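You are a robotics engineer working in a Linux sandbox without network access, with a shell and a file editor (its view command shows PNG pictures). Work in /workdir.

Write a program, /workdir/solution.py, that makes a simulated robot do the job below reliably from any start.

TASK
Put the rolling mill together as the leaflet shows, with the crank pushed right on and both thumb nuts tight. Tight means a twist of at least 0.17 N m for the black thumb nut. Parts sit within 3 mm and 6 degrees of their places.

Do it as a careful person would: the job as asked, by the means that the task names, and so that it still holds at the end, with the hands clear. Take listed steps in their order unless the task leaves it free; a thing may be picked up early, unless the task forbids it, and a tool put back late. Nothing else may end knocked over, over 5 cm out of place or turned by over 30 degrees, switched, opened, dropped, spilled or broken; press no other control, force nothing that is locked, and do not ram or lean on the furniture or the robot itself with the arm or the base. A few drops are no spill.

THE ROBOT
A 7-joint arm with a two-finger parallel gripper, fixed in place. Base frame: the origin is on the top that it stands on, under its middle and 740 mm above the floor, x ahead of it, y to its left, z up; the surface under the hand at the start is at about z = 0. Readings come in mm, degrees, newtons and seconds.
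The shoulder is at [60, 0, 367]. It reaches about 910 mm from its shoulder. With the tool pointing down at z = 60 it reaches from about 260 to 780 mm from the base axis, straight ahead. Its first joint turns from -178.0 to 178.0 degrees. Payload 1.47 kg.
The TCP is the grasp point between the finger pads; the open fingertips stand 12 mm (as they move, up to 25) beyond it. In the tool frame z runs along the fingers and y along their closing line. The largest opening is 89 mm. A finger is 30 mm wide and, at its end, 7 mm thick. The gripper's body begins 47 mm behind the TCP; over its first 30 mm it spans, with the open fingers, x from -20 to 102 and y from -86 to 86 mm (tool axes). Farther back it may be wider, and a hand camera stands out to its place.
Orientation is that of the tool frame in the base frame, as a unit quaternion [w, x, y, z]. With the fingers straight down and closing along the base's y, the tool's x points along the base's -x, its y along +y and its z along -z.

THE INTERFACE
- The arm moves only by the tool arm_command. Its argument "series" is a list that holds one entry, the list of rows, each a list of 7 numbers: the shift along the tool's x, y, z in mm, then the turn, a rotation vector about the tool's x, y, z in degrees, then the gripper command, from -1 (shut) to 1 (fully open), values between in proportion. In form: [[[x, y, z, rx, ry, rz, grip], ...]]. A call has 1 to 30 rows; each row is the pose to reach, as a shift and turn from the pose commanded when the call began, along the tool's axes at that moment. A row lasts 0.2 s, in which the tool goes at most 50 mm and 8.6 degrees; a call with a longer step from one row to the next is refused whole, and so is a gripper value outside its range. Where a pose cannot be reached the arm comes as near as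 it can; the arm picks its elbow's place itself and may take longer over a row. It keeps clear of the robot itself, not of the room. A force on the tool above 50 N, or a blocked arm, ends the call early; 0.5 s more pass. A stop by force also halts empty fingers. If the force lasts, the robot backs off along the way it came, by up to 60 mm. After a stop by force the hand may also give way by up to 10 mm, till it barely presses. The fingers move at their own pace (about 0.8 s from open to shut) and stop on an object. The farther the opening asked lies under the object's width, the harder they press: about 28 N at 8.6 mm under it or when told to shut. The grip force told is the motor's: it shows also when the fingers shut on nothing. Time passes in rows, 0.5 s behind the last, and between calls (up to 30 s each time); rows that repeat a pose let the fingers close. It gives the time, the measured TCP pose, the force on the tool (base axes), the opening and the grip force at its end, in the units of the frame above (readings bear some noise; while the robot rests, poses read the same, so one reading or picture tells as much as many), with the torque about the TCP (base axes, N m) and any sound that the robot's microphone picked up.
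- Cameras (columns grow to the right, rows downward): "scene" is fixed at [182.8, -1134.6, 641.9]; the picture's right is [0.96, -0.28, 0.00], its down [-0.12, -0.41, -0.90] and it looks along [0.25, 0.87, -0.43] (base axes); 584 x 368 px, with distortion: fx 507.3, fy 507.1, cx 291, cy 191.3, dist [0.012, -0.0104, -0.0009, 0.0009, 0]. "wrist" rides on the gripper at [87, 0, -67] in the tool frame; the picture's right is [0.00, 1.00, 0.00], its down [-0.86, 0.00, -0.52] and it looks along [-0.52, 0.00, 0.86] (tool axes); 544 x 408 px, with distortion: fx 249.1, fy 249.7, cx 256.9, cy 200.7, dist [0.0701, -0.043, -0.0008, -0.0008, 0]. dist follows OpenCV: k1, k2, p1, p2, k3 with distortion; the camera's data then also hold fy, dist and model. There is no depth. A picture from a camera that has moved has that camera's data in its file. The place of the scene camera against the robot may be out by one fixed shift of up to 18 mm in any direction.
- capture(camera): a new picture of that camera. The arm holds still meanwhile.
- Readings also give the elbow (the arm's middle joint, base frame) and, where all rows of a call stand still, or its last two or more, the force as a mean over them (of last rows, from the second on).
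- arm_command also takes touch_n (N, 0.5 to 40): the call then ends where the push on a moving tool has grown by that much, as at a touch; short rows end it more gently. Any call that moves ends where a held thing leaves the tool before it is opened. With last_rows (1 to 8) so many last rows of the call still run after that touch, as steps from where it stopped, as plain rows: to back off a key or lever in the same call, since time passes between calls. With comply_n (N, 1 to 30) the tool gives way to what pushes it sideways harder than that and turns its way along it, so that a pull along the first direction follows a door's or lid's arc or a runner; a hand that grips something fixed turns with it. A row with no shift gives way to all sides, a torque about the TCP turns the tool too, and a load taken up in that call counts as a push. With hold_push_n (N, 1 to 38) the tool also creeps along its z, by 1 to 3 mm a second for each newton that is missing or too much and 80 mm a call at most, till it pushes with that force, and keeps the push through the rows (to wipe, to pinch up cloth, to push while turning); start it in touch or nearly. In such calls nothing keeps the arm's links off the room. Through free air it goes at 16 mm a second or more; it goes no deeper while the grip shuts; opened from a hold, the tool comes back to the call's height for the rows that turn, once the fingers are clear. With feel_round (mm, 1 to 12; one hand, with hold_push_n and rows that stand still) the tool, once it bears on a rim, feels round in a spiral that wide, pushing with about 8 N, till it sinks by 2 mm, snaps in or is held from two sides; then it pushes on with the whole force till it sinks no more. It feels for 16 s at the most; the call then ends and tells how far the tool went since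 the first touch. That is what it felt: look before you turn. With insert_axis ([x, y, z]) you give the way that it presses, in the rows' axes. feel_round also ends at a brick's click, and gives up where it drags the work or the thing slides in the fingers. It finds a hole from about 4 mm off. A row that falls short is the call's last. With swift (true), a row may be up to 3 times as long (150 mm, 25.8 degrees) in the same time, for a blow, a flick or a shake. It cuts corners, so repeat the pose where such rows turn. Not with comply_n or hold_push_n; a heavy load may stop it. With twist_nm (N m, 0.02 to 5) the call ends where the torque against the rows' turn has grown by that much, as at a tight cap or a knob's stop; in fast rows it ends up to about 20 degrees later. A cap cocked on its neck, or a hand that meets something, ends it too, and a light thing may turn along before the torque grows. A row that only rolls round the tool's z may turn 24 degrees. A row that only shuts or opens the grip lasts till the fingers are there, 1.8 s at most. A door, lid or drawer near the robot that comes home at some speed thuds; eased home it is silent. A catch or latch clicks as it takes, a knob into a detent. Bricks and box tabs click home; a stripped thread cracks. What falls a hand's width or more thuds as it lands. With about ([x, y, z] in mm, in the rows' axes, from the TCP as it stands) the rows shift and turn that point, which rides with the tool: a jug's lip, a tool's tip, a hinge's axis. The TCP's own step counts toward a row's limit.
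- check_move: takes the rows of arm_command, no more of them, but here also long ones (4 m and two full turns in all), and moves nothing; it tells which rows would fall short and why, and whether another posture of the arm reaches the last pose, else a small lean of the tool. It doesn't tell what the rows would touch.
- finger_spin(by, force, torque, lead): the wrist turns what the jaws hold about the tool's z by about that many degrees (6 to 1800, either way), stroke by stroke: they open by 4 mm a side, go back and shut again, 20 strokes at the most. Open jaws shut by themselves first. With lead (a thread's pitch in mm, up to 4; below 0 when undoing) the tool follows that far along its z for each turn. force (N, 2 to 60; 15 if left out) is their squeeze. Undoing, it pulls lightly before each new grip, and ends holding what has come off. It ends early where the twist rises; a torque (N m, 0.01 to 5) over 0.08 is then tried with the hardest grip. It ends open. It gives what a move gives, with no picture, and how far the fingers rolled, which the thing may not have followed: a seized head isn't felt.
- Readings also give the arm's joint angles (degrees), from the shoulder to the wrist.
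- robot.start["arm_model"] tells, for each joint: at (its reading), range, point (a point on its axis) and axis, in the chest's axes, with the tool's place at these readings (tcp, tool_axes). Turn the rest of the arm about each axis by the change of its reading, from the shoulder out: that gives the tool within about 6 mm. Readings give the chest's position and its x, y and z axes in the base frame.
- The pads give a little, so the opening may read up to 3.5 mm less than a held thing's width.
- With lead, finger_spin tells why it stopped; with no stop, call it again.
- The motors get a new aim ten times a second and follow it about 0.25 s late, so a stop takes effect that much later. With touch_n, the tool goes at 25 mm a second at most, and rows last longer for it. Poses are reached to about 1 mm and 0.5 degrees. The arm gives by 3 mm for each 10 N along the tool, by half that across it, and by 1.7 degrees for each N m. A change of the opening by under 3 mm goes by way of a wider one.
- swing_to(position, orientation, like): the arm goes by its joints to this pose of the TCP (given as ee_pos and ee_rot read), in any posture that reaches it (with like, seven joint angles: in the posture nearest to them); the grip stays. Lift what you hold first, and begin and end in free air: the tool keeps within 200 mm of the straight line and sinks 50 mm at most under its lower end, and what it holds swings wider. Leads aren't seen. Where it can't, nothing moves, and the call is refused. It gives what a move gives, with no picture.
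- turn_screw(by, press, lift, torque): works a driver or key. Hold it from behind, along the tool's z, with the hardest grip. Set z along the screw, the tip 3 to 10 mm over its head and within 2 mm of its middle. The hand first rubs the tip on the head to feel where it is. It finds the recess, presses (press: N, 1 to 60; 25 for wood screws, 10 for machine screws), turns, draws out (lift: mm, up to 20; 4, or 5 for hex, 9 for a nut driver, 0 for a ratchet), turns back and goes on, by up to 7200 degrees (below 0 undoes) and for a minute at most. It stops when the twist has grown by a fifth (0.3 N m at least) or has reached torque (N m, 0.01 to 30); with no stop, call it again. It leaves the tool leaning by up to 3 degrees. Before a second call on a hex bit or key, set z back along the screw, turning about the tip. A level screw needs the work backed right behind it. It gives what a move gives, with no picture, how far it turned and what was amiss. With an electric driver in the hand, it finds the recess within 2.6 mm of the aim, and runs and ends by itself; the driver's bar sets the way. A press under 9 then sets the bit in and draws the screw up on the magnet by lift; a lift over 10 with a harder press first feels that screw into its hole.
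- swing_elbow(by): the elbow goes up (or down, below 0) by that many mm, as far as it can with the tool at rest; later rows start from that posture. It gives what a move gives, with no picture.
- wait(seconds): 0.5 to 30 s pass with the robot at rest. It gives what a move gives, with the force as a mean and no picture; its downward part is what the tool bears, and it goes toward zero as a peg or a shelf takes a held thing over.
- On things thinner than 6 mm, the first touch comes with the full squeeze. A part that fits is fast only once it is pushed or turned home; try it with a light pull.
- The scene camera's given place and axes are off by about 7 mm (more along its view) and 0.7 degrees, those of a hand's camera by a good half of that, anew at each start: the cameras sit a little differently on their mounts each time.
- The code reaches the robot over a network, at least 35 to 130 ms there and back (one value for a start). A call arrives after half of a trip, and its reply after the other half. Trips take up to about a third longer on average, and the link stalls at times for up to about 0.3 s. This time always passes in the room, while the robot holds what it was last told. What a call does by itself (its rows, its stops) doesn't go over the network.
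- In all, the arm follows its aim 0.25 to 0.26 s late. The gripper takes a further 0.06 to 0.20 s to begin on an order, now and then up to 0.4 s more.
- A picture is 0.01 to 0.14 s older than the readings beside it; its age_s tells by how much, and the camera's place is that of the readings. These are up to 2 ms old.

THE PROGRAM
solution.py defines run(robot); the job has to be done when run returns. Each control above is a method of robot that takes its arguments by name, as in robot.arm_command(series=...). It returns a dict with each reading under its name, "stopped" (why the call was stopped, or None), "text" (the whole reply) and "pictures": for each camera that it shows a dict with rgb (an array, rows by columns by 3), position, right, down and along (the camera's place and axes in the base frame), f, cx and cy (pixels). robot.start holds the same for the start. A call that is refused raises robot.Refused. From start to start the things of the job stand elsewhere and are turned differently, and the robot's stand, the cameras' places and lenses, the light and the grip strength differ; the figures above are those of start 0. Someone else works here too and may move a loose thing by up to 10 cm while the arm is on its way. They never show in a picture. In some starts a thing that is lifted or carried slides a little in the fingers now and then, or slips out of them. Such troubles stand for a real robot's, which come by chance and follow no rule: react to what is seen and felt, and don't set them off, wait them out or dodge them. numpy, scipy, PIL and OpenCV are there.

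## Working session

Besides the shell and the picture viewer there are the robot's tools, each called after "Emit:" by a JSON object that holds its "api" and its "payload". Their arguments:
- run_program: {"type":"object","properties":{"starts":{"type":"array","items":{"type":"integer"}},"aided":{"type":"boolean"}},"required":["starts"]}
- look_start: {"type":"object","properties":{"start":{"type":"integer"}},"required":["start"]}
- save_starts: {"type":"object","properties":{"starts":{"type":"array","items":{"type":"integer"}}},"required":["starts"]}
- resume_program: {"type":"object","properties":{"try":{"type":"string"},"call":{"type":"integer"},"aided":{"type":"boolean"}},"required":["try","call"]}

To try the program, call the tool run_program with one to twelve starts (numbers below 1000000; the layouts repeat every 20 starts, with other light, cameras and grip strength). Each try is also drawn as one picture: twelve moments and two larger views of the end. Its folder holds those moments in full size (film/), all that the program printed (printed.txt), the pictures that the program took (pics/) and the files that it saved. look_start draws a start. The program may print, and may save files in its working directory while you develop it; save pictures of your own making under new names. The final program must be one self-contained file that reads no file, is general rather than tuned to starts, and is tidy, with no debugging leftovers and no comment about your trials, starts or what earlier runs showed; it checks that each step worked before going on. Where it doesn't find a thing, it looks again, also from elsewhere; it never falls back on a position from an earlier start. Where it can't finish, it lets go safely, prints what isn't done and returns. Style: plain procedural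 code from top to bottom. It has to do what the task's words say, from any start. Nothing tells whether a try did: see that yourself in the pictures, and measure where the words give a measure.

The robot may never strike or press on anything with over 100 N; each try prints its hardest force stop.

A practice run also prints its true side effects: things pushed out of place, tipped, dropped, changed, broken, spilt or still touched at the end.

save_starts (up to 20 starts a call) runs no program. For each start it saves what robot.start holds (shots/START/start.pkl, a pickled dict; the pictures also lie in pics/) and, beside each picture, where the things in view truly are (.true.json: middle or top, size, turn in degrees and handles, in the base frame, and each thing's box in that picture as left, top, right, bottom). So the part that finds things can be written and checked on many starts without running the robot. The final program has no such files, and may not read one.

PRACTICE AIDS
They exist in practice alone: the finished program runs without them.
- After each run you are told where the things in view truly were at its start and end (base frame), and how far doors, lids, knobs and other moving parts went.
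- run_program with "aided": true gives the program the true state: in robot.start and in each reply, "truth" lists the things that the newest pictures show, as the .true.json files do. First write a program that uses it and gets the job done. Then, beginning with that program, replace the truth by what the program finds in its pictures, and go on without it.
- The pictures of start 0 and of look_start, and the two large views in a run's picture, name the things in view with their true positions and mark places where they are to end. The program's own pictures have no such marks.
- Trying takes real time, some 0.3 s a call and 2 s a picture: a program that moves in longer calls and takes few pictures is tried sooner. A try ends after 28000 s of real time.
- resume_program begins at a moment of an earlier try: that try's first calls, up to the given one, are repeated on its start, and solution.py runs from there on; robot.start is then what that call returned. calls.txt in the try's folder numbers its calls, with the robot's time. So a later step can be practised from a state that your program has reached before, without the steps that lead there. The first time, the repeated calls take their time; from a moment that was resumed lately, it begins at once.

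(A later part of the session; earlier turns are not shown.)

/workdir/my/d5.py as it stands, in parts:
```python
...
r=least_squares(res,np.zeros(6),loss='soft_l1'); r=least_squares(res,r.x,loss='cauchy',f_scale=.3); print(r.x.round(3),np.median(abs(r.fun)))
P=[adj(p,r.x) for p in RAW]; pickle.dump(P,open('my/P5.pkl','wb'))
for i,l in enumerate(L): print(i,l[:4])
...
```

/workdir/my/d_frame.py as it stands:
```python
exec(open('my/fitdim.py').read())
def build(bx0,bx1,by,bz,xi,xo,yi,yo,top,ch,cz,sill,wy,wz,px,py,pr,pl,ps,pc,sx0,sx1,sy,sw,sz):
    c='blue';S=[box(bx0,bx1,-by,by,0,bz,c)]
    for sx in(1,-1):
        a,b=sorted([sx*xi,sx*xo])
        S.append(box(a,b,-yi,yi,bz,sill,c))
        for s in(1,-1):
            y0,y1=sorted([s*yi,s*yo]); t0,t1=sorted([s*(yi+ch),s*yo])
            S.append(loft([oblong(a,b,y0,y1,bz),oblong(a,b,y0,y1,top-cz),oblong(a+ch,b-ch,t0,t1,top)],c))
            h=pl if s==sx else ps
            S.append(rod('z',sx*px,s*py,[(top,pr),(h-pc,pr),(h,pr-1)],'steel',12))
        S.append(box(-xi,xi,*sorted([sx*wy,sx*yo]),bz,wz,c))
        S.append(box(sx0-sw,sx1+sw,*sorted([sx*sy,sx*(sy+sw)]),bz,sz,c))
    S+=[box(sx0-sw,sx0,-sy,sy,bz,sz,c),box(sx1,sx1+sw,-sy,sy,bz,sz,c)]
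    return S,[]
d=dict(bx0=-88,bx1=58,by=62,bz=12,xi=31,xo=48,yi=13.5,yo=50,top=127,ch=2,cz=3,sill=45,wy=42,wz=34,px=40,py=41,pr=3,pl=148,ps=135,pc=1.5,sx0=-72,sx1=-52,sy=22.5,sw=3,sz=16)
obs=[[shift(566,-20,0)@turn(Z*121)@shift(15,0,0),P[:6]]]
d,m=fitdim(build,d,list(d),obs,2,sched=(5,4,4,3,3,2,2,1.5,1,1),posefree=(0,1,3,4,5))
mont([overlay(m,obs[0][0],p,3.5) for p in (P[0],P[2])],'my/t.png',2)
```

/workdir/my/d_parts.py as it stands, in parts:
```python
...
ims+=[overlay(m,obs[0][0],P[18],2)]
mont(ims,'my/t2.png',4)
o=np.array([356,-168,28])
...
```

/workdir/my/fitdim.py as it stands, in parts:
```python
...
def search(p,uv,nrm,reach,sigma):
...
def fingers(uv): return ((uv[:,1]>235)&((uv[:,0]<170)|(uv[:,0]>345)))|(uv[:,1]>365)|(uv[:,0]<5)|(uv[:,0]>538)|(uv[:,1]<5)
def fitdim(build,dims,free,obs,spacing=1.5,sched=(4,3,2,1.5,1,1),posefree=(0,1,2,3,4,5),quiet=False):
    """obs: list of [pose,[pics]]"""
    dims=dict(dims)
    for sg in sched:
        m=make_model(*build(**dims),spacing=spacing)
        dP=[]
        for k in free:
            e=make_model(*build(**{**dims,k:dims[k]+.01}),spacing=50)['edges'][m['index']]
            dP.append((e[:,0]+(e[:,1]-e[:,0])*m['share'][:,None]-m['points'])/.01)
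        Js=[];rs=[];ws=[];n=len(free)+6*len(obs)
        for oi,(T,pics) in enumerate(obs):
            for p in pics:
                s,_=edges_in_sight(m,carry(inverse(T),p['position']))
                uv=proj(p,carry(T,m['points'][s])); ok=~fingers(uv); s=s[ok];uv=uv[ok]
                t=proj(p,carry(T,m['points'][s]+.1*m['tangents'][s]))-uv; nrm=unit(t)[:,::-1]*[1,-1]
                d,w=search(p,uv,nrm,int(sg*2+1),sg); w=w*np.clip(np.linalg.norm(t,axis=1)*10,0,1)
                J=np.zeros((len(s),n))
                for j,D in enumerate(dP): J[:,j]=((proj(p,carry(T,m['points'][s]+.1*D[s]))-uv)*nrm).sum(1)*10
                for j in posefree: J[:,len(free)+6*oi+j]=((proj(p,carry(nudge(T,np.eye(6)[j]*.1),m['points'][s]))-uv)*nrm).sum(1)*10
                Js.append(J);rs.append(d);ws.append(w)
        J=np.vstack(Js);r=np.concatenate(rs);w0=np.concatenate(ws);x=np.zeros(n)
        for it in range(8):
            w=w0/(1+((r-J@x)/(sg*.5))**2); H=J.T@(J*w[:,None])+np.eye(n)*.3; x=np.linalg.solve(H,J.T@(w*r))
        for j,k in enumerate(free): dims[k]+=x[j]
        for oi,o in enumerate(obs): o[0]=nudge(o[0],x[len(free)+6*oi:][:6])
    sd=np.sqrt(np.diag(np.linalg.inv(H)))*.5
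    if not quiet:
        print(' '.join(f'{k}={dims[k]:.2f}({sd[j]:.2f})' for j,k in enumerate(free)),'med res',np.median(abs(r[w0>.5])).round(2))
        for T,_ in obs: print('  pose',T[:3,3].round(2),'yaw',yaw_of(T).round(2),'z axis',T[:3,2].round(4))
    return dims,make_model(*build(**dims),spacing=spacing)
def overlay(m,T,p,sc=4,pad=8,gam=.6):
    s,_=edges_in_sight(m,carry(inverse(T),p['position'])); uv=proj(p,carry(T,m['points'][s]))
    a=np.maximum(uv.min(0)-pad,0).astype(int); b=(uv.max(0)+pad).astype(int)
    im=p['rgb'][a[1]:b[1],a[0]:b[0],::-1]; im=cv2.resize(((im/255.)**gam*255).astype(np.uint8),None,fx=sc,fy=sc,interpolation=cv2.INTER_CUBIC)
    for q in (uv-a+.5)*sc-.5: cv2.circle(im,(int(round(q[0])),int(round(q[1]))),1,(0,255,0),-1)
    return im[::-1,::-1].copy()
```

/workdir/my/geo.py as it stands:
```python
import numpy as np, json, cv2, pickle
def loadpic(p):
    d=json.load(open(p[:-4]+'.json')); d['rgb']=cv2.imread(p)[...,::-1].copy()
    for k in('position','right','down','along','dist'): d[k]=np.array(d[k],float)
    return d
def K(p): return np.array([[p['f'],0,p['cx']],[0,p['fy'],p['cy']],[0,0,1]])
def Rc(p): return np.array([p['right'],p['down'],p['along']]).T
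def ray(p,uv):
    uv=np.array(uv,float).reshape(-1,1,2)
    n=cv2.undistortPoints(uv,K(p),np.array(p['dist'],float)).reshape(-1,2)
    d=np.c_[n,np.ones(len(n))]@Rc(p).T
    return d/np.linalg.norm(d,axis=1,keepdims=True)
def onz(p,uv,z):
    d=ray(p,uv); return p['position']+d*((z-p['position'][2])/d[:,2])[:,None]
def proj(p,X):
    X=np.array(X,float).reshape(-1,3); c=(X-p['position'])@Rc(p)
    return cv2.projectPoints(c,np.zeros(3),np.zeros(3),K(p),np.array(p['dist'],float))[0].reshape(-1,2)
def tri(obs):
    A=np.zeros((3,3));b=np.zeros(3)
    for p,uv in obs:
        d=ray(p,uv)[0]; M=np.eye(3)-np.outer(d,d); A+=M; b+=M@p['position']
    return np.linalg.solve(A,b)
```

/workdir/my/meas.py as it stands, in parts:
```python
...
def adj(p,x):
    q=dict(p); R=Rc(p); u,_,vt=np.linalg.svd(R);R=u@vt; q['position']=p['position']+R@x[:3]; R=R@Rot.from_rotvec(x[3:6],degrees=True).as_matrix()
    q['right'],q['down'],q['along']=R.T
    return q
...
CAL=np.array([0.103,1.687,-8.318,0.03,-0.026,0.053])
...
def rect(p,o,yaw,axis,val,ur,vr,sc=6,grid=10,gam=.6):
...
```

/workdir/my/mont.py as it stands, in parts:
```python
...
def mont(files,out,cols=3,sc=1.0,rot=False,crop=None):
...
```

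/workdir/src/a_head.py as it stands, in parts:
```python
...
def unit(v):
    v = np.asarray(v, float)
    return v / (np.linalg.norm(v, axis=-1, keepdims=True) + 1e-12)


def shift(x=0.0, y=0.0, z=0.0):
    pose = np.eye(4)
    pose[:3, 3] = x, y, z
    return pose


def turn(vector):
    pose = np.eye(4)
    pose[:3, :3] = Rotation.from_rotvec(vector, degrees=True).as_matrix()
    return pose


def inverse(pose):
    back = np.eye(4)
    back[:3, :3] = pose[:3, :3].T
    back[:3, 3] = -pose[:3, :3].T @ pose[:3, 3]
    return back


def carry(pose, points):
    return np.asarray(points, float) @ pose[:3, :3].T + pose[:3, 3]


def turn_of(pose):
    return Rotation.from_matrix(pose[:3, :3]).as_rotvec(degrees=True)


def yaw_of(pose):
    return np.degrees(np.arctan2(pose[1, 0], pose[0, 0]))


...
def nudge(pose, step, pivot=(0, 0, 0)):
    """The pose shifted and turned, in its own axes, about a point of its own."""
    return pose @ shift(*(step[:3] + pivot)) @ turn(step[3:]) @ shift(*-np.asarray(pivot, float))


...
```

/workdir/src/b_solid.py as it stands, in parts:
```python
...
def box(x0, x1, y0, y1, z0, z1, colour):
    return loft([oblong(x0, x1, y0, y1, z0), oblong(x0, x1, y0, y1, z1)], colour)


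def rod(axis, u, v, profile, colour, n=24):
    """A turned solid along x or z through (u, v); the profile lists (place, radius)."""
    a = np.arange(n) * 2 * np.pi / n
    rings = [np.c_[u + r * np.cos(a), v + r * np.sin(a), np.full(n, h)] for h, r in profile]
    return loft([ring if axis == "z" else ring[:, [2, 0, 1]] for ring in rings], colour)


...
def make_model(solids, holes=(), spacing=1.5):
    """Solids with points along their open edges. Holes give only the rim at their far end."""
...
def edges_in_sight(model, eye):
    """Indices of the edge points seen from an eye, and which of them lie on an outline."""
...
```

View /workdir/my/t.png

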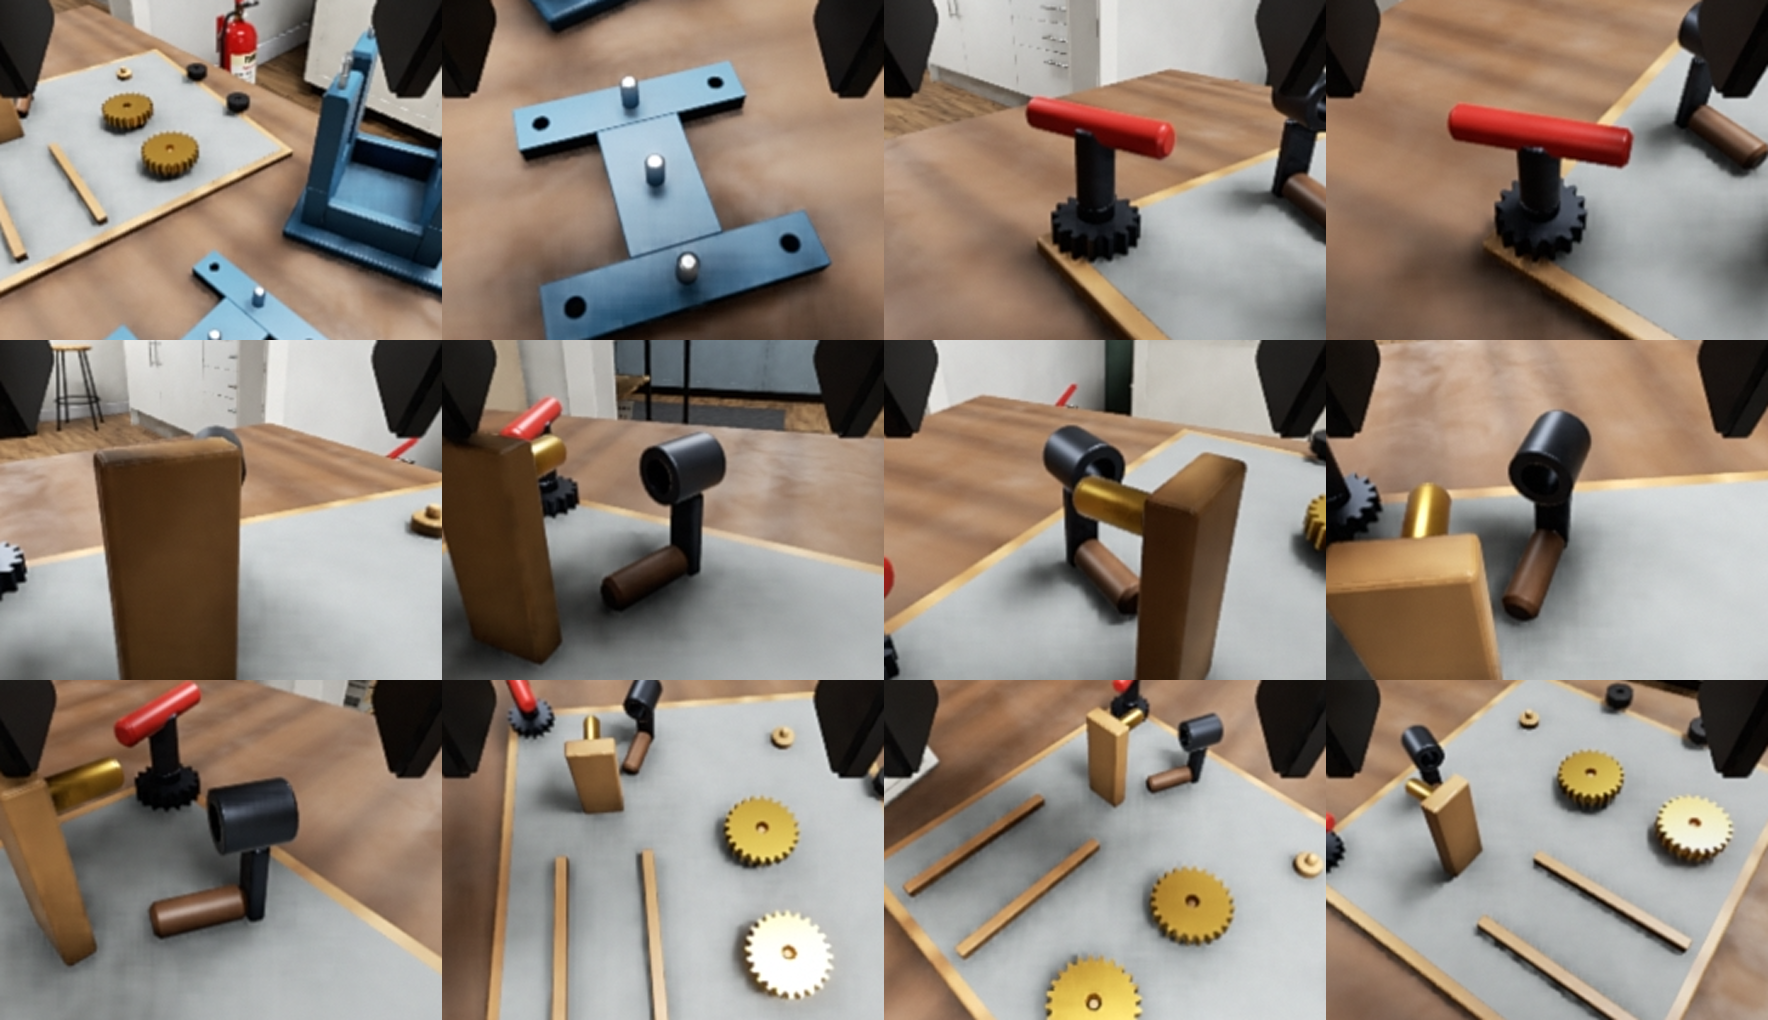

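```bash
cd /workdir; cat > my/d6.py <<'E'
exec(open('my/fitdim.py').read())
exec(open('my/d_frame.py').read().split('\n',1)[1].split('d=dict')[0])
d=dict(bx0=-86.5,bx1=57.3,by=61.25,bz=12.2,xi=32.05,xo=47.8,yi=13.7,yo=49.8,top=126.05,ch=1.9,cz=3.9,sill=49.9,wy=40.8,wz=38.7,px=40,py=40,pr=2.65,pl=148.4,ps=134.6,pc=.5,sx0=-73.7,sx1=-53,sy=23,sw=3.5,sz=16)
m=make_model(*build(**d),spacing=2)
P=pickle.load(open('my/P5.pkl','rb'))
T=shift(518,-30,0)@turn(Z*64)@shift(14.6,0,0)
for sg in (4,3,2,1.5,1,1):
    C=[]
    for p in P[:4]+P[4:5]:
        s,_=edges_in_sight(m,carry(inverse(T),p['position'])); uv=proj(p,carry(T,m['points'][s])); ok=~fingers(uv); s=s[ok];uv=uv[ok]
        t=proj(p,carry(T,m['points'][s]+.1*m['tangents'][s]))-uv; nrm=unit(t)[:,::-1]*[1,-1]; dd,w=search(p,uv,nrm,int(2*sg+1),sg)
        C.append((p,s,uv+dd[:,None]*nrm,nrm,w))
    f=lambda x:np.concatenate([((proj(adj(p,x[:6]),carry(nudge(T,np.r_[x[6:8],0,0,0,x[8]]),m['points'][s]))-q)*n).sum(1)*w for p,s,q,n,w in C])
    r=least_squares(f,np.zeros(9),loss='cauchy',f_scale=sg*.5,diff_step=1e-3,x_scale=1); P=[adj(p,r.x[:6]) for p in P]; T=nudge(T,np.r_[r.x[6:8],0,0,0,r.x[8]]); print(r.x.round(2))
print(carry(T,[-14.6,0,0]),yaw_of(T))
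pickle.dump(P,open('my/P5b.pkl','wb'))
from meas import P as P7
def plate(xi,xo,hy,wy,h,pp,pr,ph,pc,hx,hh,hr):
    c='b';S=[box(-xi,xi,-wy,wy,0,h,c)]+[box(*sorted([s*xi,s*xo]),-hy,hy,0,h,c) for s in(1,-1)]
    S+=[rod('z',s*pp,0,[(h,pr),(ph-pc,pr),(ph,pr-1)],'s',12) for s in(-1,0,1)]
    return S,[rod('z',a*hx,b*hh,[(0,hr),(h,hr)],'k',12) for a in(1,-1) for b in(1,-1)]
d=dict(xi=29,xo=51,hy=51,wy=19,h=12,pp=40,pr=3,ph=24,pc=2,hx=40,hh=40,hr=3.5)
obs=[[shift(405,112,0)@turn(Z*136),[P[5],P[0],P[4],P[3]]],[shift(667,141,16)@turn(Z*-103),[P7[27],P7[2],P7[3],P7[5]]]]
d,m=fitdim(plate,d,list(d),obs,1.5,sched=(4,3,2,2,1.5,1,1,1),posefree=(0,1,5))
ims=[overlay(m,obs[0][0],P[5],2.3)]
def handle(gr,gh,sr,bz,br,bl):
    return [rod('z',0,0,[(0,gr),(gh,gr)],'k'),rod('z',0,0,[(gh,sr),(bz,sr)],'k'),rod('x',0,bz,[(-bl,br-1),(-bl+1,br),(bl-1,br),(bl,br-1)],'r')],[]
d=dict(gr=15.5,gh=10,sr=7,bz=46,br=6,bl=29)
obs=[[shift(650,408,8)@turn(Z*56),[P[6],P[7],P[12]]],[shift(784,312,8)@turn(Z*-86),[P7[30]]]]
d,m=fitdim(handle,d,list(d),obs,1,sched=(3,2,2,1.5,1,1,1),posefree=(0,1,5))
ims+=[overlay(m,obs[0][0],P[7],4)]
def crank(hl,hr,br,a0,a1,ay,az,gz,gr,g1):
    return [rod('x',0,0,[(-hl,hr-.7),(-hl+.7,hr),(hl-.7,hr),(hl,hr-.7)],'k'),box(a0,a1,-ay,ay,az,-8,'k'),rod('x',0,gz,[(a1,gr),(g1-1.5,gr),(g1,gr-1.5)],'w')],[rod('x',0,0,[(0,br),(s*hl,br)],'k') for s in(1,-1)]
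d=dict(hl=12,hr=11,br=6.5,a0=-4,a1=3,ay=5.5,az=-46,gz=-40,gr=7,g1=37)
obs=[[shift(669,317,55)@turn(Z*-168)@shift(-12.5,0,0),[P[9],P[11],P[12]]],[shift(854,223,55)@turn(Z*-90)@shift(-12.5,0,0),[P7[32]]]]
d,m=fitdim(crank,d,list(d),obs,1,sched=(4,3,2,2,1.5,1,1,1),posefree=(0,1,3,4,5))
ims+=[overlay(m,obs[0][0],P[12],4),overlay(m,obs[0][0],P[9],4),overlay(m,obs[1][0],P7[32],4)]
def post(hx,hy,h,pz,pr,pl): return [box(-hx,hx,-hy,hy,8,h,'w'),rod('x',0,pz,[(hx,pr),(pl,pr)],'y')],[]
c=tri([(P[13],(387-(590-442)/1.7,300-(745-680)/1.7)),(P[14],(387-(1107-884)/1.7,300-(717-680)/1.7)),(P[15],(387-(1447-1326)/1.7,300-(795-680)/1.7))]);print(c)
d=dict(hx=6,hy=15,h=c[2],pz=c[2]-12,pr=6,pl=36)
obs=[[shift(c[0],c[1],0)@turn(Z*35),[P[9],P[10],P[13],P[14],P[15],P[12]]]]
d,m=fitdim(post,d,list(d),obs,1.5,sched=(5,4,3,2,2,1.5,1,1,1),posefree=(0,1,5))
G=shift(612,178.5,0)@turn(Z*35); print('post in gear-pair frame',carry(inverse(G),obs[0][0][:3,3]))
ims+=[overlay(m,obs[0][0],P[10],2.5)]
mont(ims,'my/t.png',3)
mont([rect(P[13],G[:3,3],35,'z',16,(-110,190),(-110,190),sc=2.6,grid=20),rect(P7[28],np.array([751,71,0]),44,'z',26,(-30,30),(-30,30),sc=10,grid=5)],'my/t2.png',2)
a,b,c=[adj(loadpic(f'runs/004_start7/pics/{n}_wrist.png'),CAL) for n in('004','008','012')]
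print('stand',tri([(a,(531,125)),(b,(982-544,230)),(c,(1450-1088,205))]),tri([(a,(333,238)),(c,(1450-1088,205))]))
E
python3 my/d6.py
```

```text
[ 0.14  0.71  0.22  0.18  0.   -0.09 -0.38 -0.04 -0.17]
[ 0.01  0.07  0.19  0.02 -0.    0.02 -0.09 -0.02 -0.08]
[-0.01 -0.06  0.1  -0.01  0.    0.02 -0.02 -0.   -0.03]
[-0.02 -0.03  0.05 -0.01  0.    0.02 -0.01 -0.01 -0.02]
[-0.03 -0.05  0.06 -0.01  0.01  0.02  0.01 -0.   -0.02]
[-0.02 -0.04  0.   -0.01  0.01  0.01  0.   -0.   -0.  ]
[517.78262584 -30.43434524   0.        ] 63.689564535864015
xi=29.20(0.02) xo=50.90(0.02) hy=50.87(0.02) wy=17.82(0.02) h=9.70(0.03) pp=40.11(0.04) pr=3.82(0.02) ph=22.89(0.09) pc=-0.69(0.14) hx=40.07(0.04) hh=40.03(0.04) hr=3.47(0.03) med res 0.25
  pose [404.52 111.81   0.  ] yaw 136.16 z axis [0. 0. 1.]
  pose [667.05 140.89  16.  ] yaw -103.01 z axis [0. 0. 1.]
gr=17.18(0.03) gh=9.92(0.05) sr=7.16(0.02) bz=46.38(0.02) br=6.00(0.02) bl=28.39(0.04) med res 0.31
  pose [649.82 407.42   8.  ] yaw 56.3 z axis [0. 0. 1.]
  pose [784.36 311.39   8.  ] yaw -86.71 z axis [0. 0. 1.]
hl=12.30(0.02) hr=10.94(0.02) br=6.23(0.04) a0=-5.47(0.08) a1=3.35(0.09) ay=5.38(0.06) az=-46.56(0.13) gz=-39.52(0.07) gr=6.82(0.02) g1=36.81(0.07) med res 0.31
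  pose [680.69 319.1   55.  ] yaw -168.17 z axis [-0.0021  0.0116  0.9999]
  pose [855.58 235.45  54.92] yaw -90.24 z axis [0.0381 0.012  0.9992]
[611.00607087 313.48931891  81.71227311]
hx=5.76(0.02) hy=13.76(0.03) h=79.60(0.05) pz=66.62(0.04) pr=5.11(0.03) pl=38.43(0.18) med res 0.27
  pose [611.97 313.42   0.  ] yaw 35.94 z axis [0. 0. 1.]
post in gear-pair frame [ 77.36743555 110.53916795   0.        ]
stand [360.81720002 -10.84265297 283.16267094] [168.22892942 181.60691043 115.64567116]
```

View /workdir/my/t.png

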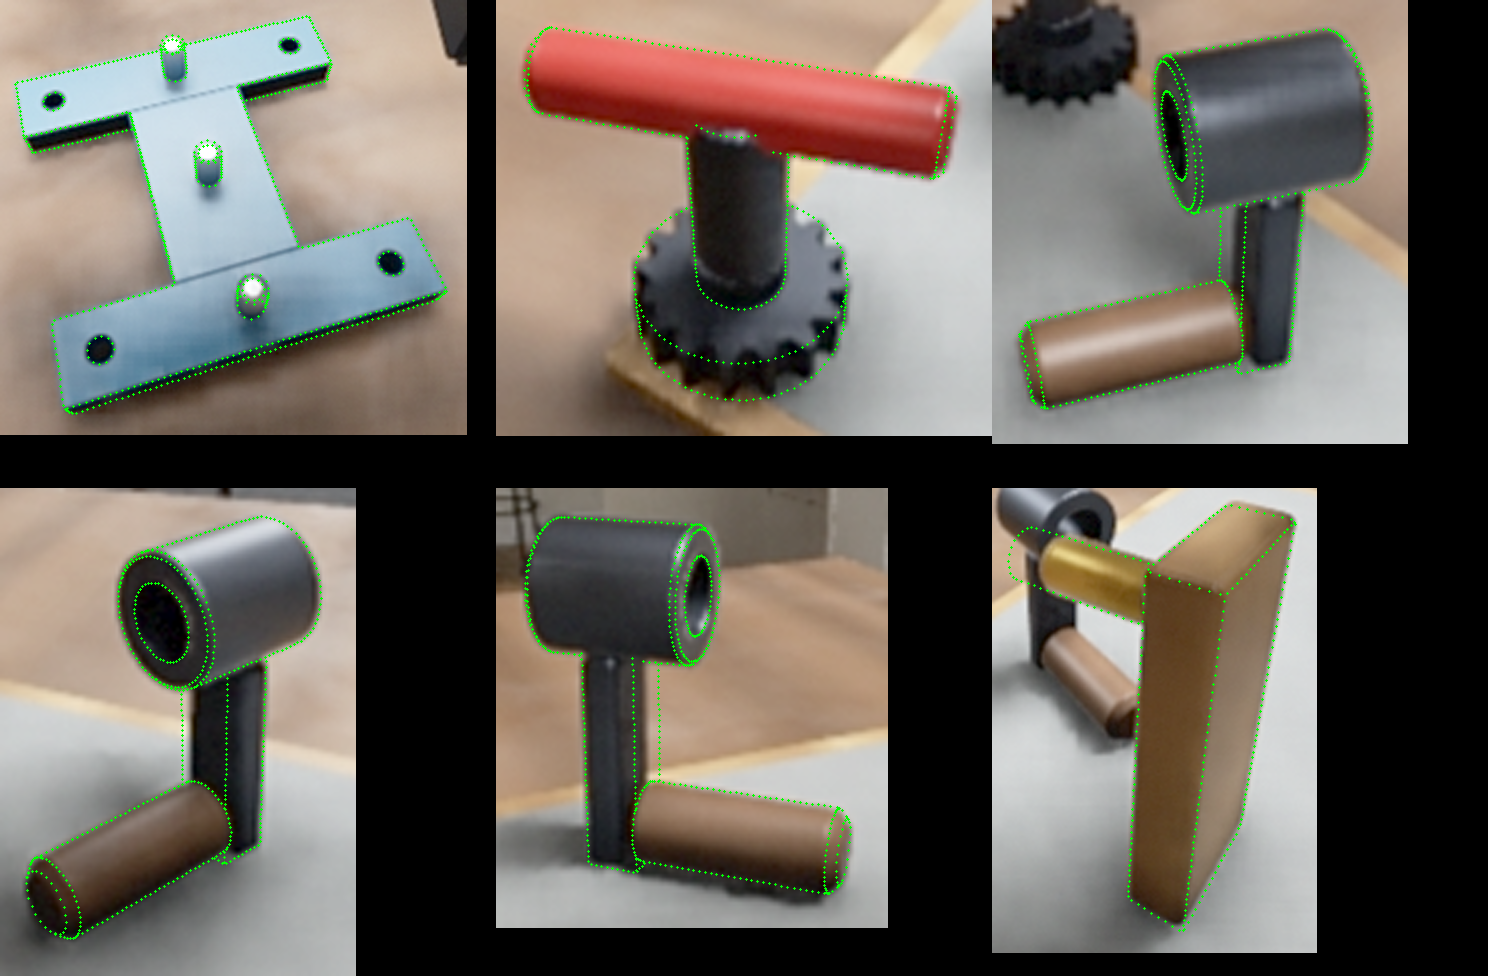

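View /workdir/my/t2.png

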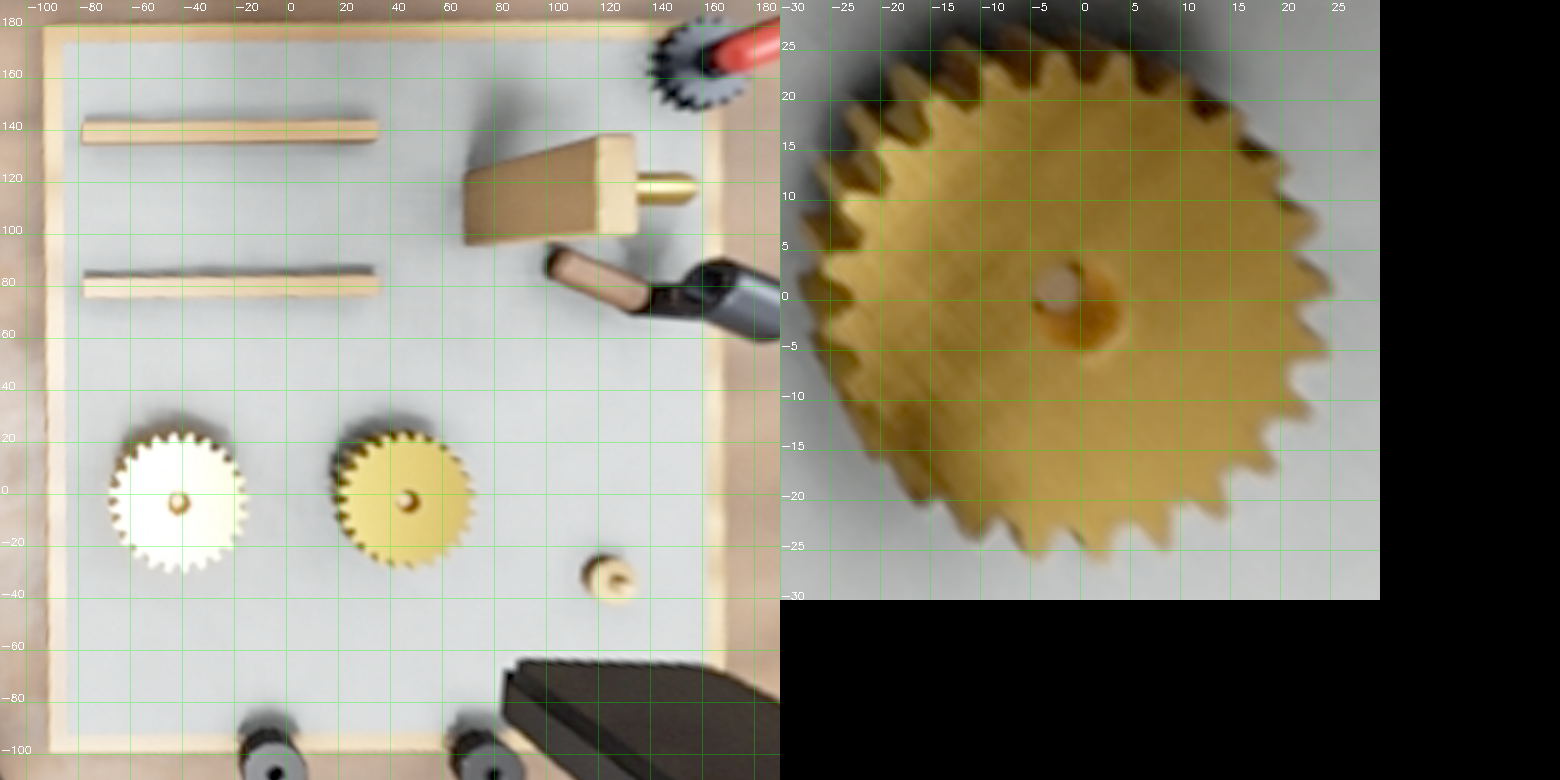

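```bash
cd /workdir
for r in runs/005_start7 runs/006_start7 runs/007_start5 runs/007_start12 runs/008_start7; do stat -c '%y %n' $r/solution.py $r/printed.txt $r/film.png; done; ls -l --time-style=full-iso runs/006_start7/pics/*png | sed -n '3,8p'
```

```text
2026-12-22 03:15:54.657223123 +0000 runs/005_start7/solution.py
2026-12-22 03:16:34.373472189 +0000 runs/005_start7/printed.txt
1970-01-01 00:00:00.000000000 +0000 runs/005_start7/film.png
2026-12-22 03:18:42.616586152 +0000 runs/006_start7/solution.py
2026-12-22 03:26:45.193494514 +0000 runs/006_start7/printed.txt
1970-01-01 00:00:00.000000000 +0000 runs/006_start7/film.png
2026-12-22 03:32:26.448284827 +0000 runs/007_start5/solution.py
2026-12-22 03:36:39.149516223 +0000 runs/007_start5/printed.txt
1970-01-01 00:00:00.000000000 +0000 runs/007_start5/film.png
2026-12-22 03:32:27.638401757 +0000 runs/007_start12/solution.py
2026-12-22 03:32:28.137499147 +0000 runs/007_start12/printed.txt
1970-01-01 00:00:00.000000000 +0000 runs/007_start12/film.png
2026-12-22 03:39:53.872109729 +0000 runs/008_start7/solution.py
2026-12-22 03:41:23.329526610 +0000 runs/008_start7/printed.txt
1970-01-01 00:00:00.000000000 +0000 runs/008_start7/film.png
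-rw-r--r-- 1 agent agent 310184 1970-01-01 00:00:00.000000000 +0000 runs/006_start7/pics/005_wrist.png
-rw-r--r-- 1 agent agent 304693 1970-01-01 00:00:00.000000000 +0000 runs/006_start7/pics/010_wrist.png
-rw-r--r-- 1 agent agent 296233 1970-01-01 00:00:00.000000000 +0000 runs/006_start7/pics/015_wrist.png
-rw-r--r-- 1 agent agent 313441 1970-01-01 00:00:00.000000000 +0000 runs/006_start7/pics/020_wrist.png
-rw-r--r-- 1 agent agent 298458 1970-01-01 00:00:00.000000000 +0000 runs/006_start7/pics/025_wrist.png
-rw-r--r-- 1 agent agent 291673 1970-01-01 00:00:00.000000000 +0000 runs/006_start7/pics/030_wrist.png
```

```bash
cd /workdir
cat > src/e_arm.py <<'E'

# --------------------------------------------------------------------- arm

FULL_OPENING = 89.0
LENS_ON_TOOL = shift(87, 0, -67) @ turn(Y * -31.1) @ turn(Z * 90)
now = {}


def reading(reply):
    """Keep what a reply tells about the arm."""
    w, x, y, z = reply["ee_rot"]
    tool = shift(*reply["ee_pos"])
    tool[:3, :3] = Rotation.from_quat([x, y, z, w]).as_matrix()
    now.update(tool=tool, gap=reply["finger_gap"], joints=np.array(reply["joint angles"], float),
               force=np.array(reply.get("mean force", reply["ft_force"]), float), stopped=reply["stopped"])
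    return reply


def arm_poses(joints):
    """For rows of joint angles: the tool's poses, and each joint's point and axis."""
    arm = now["arm"]
    chain = np.tile(now["chest"], (len(joints), 1, 1))
    points, axes = [], []
    for i, (point, axis) in enumerate(zip(np.array(arm["point"]), unit(arm["axis"]))):
        points.append(chain[:, :3, :3] @ point + chain[:, :3, 3])
        axes.append(chain[:, :3, :3] @ axis)
        link = np.tile(np.eye(4), (len(joints), 1, 1))
        link[:, :3, :3] = Rotation.from_rotvec(np.outer(joints[:, i] - arm["at"][i], axis), degrees=True).as_matrix()
        link[:, :3, 3] = point - link[:, :3, :3] @ point
        chain = chain @ link
    tool = shift(*arm["tcp"])
    tool[:3, :3] = np.transpose(arm["tool_axes"])
    return chain @ tool, np.stack(points, 1), np.stack(axes, 1)


def postures(poses, seed=None):
    """Joint angles for tool poses, with the elbow up, and whether each is reached with room to spare."""
    poses = np.asarray(poses)
    low, high = np.transpose(now["arm"]["range"]) + np.array([[8, 5, 110, 28, 60, 95, 12], [-8, -5, -110, -4, -60, -25, -12]])
    if seed is None:
        wrist = poses[:, :3, 3] - 247 * poses[:, :3, 2] - now["shoulder"]
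        bearing = np.degrees(np.arctan2(wrist[:, 1], wrist[:, 0]))
        joints = np.tile([0.0, 15, 0, 110, 0, 55, 0], (len(poses), 1))
        joints[:, 0] = bearing
        facing = np.degrees(np.arctan2(poses[:, 1, 0] - poses[:, 0, 1], poses[:, 0, 0] + poses[:, 1, 1]))
        facing = np.degrees(np.arctan2(poses[:, 1, 0] + poses[:, 0, 1], poses[:, 0, 0] - poses[:, 1, 1]))
        joints[:, 6] = (bearing - facing + 180) % 360 - 180
    else:
        joints = np.array(np.broadcast_to(seed, (len(poses), 7)))
    for _ in range(24):
        joints = np.clip(joints, low, high)
        tools, points, axes = arm_poses(joints)
        twist = Rotation.from_matrix(poses[:, :3, :3] @ tools[:, :3, :3].transpose(0, 2, 1)).as_rotvec()
        miss = np.c_[poses[:, :3, 3] - tools[:, :3, 3], 250 * twist]
        if np.abs(miss).max() < 0.2:
            break
        rates = np.concatenate([np.cross(axes, tools[:, None, :3, 3] - points), 250 * axes], 2)
        stiffness = np.where((joints <= low) | (joints >= high), 1e3, [1, 1, 8, 1, 1, 1, 1]) * 60.0
        normal = rates @ rates.transpose(0, 2, 1) + stiffness[:, :, None] * np.eye(7)
        step = np.degrees(np.linalg.solve(normal, rates @ miss[:, :, None])[:, :, 0])
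        joints = joints + step / np.maximum(1, np.abs(step).max(1, keepdims=True) / 25)
    return np.clip(joints, low, high), np.abs(miss).max(1) < 1.5


def between(a, b, pace=48.0, turning=8.3):
    """Poses on the straight way from a to b, a row apart."""
    way, twist = b[:3, 3] - a[:3, 3], turn_of(inverse(a) @ b)
    n = max(1, int(np.ceil(max(np.linalg.norm(way) / pace, np.linalg.norm(twist) / turning))))
    return [shift(*way * k / n) @ a @ turn(twist * k / n) for k in range(1, n + 1)]


def follow(poses, opening=None, **options):
    """Send the tool through poses, one a row. True if it got to the last one."""
    if opening is not None:
        now["opening"] = opening
    grip = float(np.clip(2 * now["opening"] / FULL_OPENING - 1, -1, 1))
    while poses:
        start = now["aim"]
        steps = [inverse(start) @ pose for pose in poses[:30]]
        wide = [k for k, step in enumerate(steps) if np.linalg.norm(turn_of(step)) > 100]
        steps = steps[:wide[0] + 1] if wide else steps
        rows = [[*map(float, step[:3, 3]), *map(float, turn_of(step)), grip] for step in steps]
        reading(now["robot"].arm_command(series=[rows], **options))
        now["aim"], poses = poses[len(steps) - 1], poses[len(steps):]
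        if now["stopped"]:
            now["aim"] = now["tool"]
            return False
    return True


def straight(goal, opening=None, pace=48.0, **options):
    return follow(between(now["aim"], goal, pace), opening, **options)


def swing(goal, joints):
    x, y, z, w = Rotation.from_matrix(goal[:3, :3]).as_quat()
    reading(now["robot"].swing_to(position=goal[:3, 3].tolist(), orientation=[w, x, y, z], like=joints.tolist()))
    now["aim"] = now["tool"] if now["stopped"] else goal


def looking(target, distance, bearing, slant):
    """The tool pose whose camera sees a target from that bearing, slanted off the vertical."""
    lens = shift(*target) @ turn(Z * bearing) @ turn(Y * (180 + slant)) @ turn(Z * -90) @ shift(z=-distance)
    return lens @ inverse(LENS_ON_TOOL)


def begin(robot):
    chest = shift(*robot.start["chest position"])
    chest[:3, :3] = np.transpose(robot.start["chest axes"])
    arm = robot.start["arm_model"]
    now.update(robot=robot, arm=arm, chest=chest, shoulder=carry(chest, arm["point"][0]),
               opening=FULL_OPENING, mount=np.eye(4))
    reading(robot.start)
    now["aim"] = now["tool"]

E
cat > my/t_ik.py <<'E'
import pickle,time
for f in('a_head','b_solid','e_arm'): exec(open(f'src/{f}.py').read())
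class R: pass
for s in (0,1,7,12):
    r=R(); r.start=pickle.load(open(f'shots/{s}/start.pkl','rb')); begin(r)
    print(arm_poses(now['joints'][None])[0][0][:3,3],now['tool'][:3,3], postures([now['tool']]))
print(LENS_ON_TOOL.round(3))
print(looking([500,0,0],200,0,31.1).round(2))
P=[looking([r*np.cos(np.radians(a)),r*np.sin(np.radians(a)),0],d,a,sl) for r,d,sl in[(330,430,12),(700,440,-12),(860,150,-20),(860,150,0),(200,150,20),(200,150,35)] for a in(-60,0,80)]
t=time.time();q,ok=postures(P);print(time.time()-t)
for p,a,b in zip(P,q,ok): print(p[:3,3].round(),a.round(),b)
# FK check against logs of another start
L=pickle.load(open('runs/006_start7/log.pkl','rb'))
r.start=pickle.load(open(f'shots/7/start.pkl','rb')); begin(r)
e=arm_poses(np.array([l[7] for l in L]))[0][:,:3,3]-[l[5] for l in L]; print(abs(e).max(0))
E
python3 my/t_ik.py
```

```text
[451.03081578 103.22450797 348.36679151] [451.  103.4 347.9] (array([[  25.65675837,  -13.36232194,   -9.99502215,  127.30213413,
          -2.53428616,   65.88106619, -163.        ]]), array([ True]))
[246.77691173 371.40976049 320.57392732] [246.5 371.2 319.9] (array([[ 6.33269858e+01, -9.72240192e+00,  1.12279549e-04,
         1.28689521e+02,  2.50216377e-03,  6.10372387e+01,
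        -1.16668747e+02]]), array([ True]))
[456.46330389 -78.52228122 309.23131655] [456.2 -78.9 309.1] (array([[-40.30800361, -12.78972016,  27.49325114, 132.00198066,
          6.82150287,  59.55679133, 163.        ]]), array([ True]))
[ 66.04492242 523.91397763 274.97986921] [ 65.8 523.8 274.7] (array([[ 8.93683944e+01,  1.31198758e+01,  2.92209062e-03,
         1.09462519e+02,  4.01207357e-04,  5.74243439e+01,
        -9.06593232e+01]]), array([ True]))
[[  0.     -0.856  -0.517  87.   ]
 [  1.      0.      0.      0.   ]
 [  0.     -0.517   0.856 -67.   ]
 [  0.      0.      0.      1.   ]]
[[  1.    -0.     0.   516.31]
 [ -0.    -1.    -0.     0.  ]
 [  0.     0.    -1.   104.25]
 [  0.     0.     0.     1.  ]]
0.011077880859375
[ 180. -311.  329.] [-71. -43.   0. 159.   5.  45. -14.] True
[359.   0. 329.] [  0. -53.   0. 163.  -0.  50.   0.] True
[ 62. 354. 329.] [ 91. -37.  -0. 156.  -6.  43.  15.] True
[ 295. -512.  322.] [-61.   1.   0. 135.  41.   0. -41.] True
[591.   0. 322.] [  1.  -5.  -1. 144.  -1.   0.   1.] False
[103. 582. 322.] [ 85.   5.  -3. 131. -39.   1.  40.] True
[ 403. -698.   31.] [ -58.   79.   -2.   51.  115.    0. -112.] False
[806.   0.  31.] [ -12.   74.   10.   60. -115.    0.  102.] False
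[140. 794.  31.] [  77.   83.    3.   46. -104.    0.  100.] True
[ 410. -710.   48.] [-65.  74.   1.  59.   4.  16.  -8.] True
[820.   0.  48.] [ 0. 67.  0. 74. -0.  8.  0.] True
[142. 808.  48.] [85. 81. -1. 45. -4. 23.  8.] True
[  89. -155.   58.] [-123.   -7.   65.  177.  115.    9. -113.] False
[179.   0.  58.] [  27.   -7.  -65.  177. -115.    4.   79.] False
[ 31. 176.  58.] [  12.   14.   65.  173. -115.   16.  112.] False
[  97. -169.   62.] [-113.    4.   15.  177.  -66.    4.   28.] False
[195.   0.  62.] [-24.   6.  -6. 177. -98.   1.  68.] False
[ 34. 192.  62.] [115.   4.  -5. 177.  38.   4.  -9.] True
[0.89609069 0.88251585 0.62773191]
```

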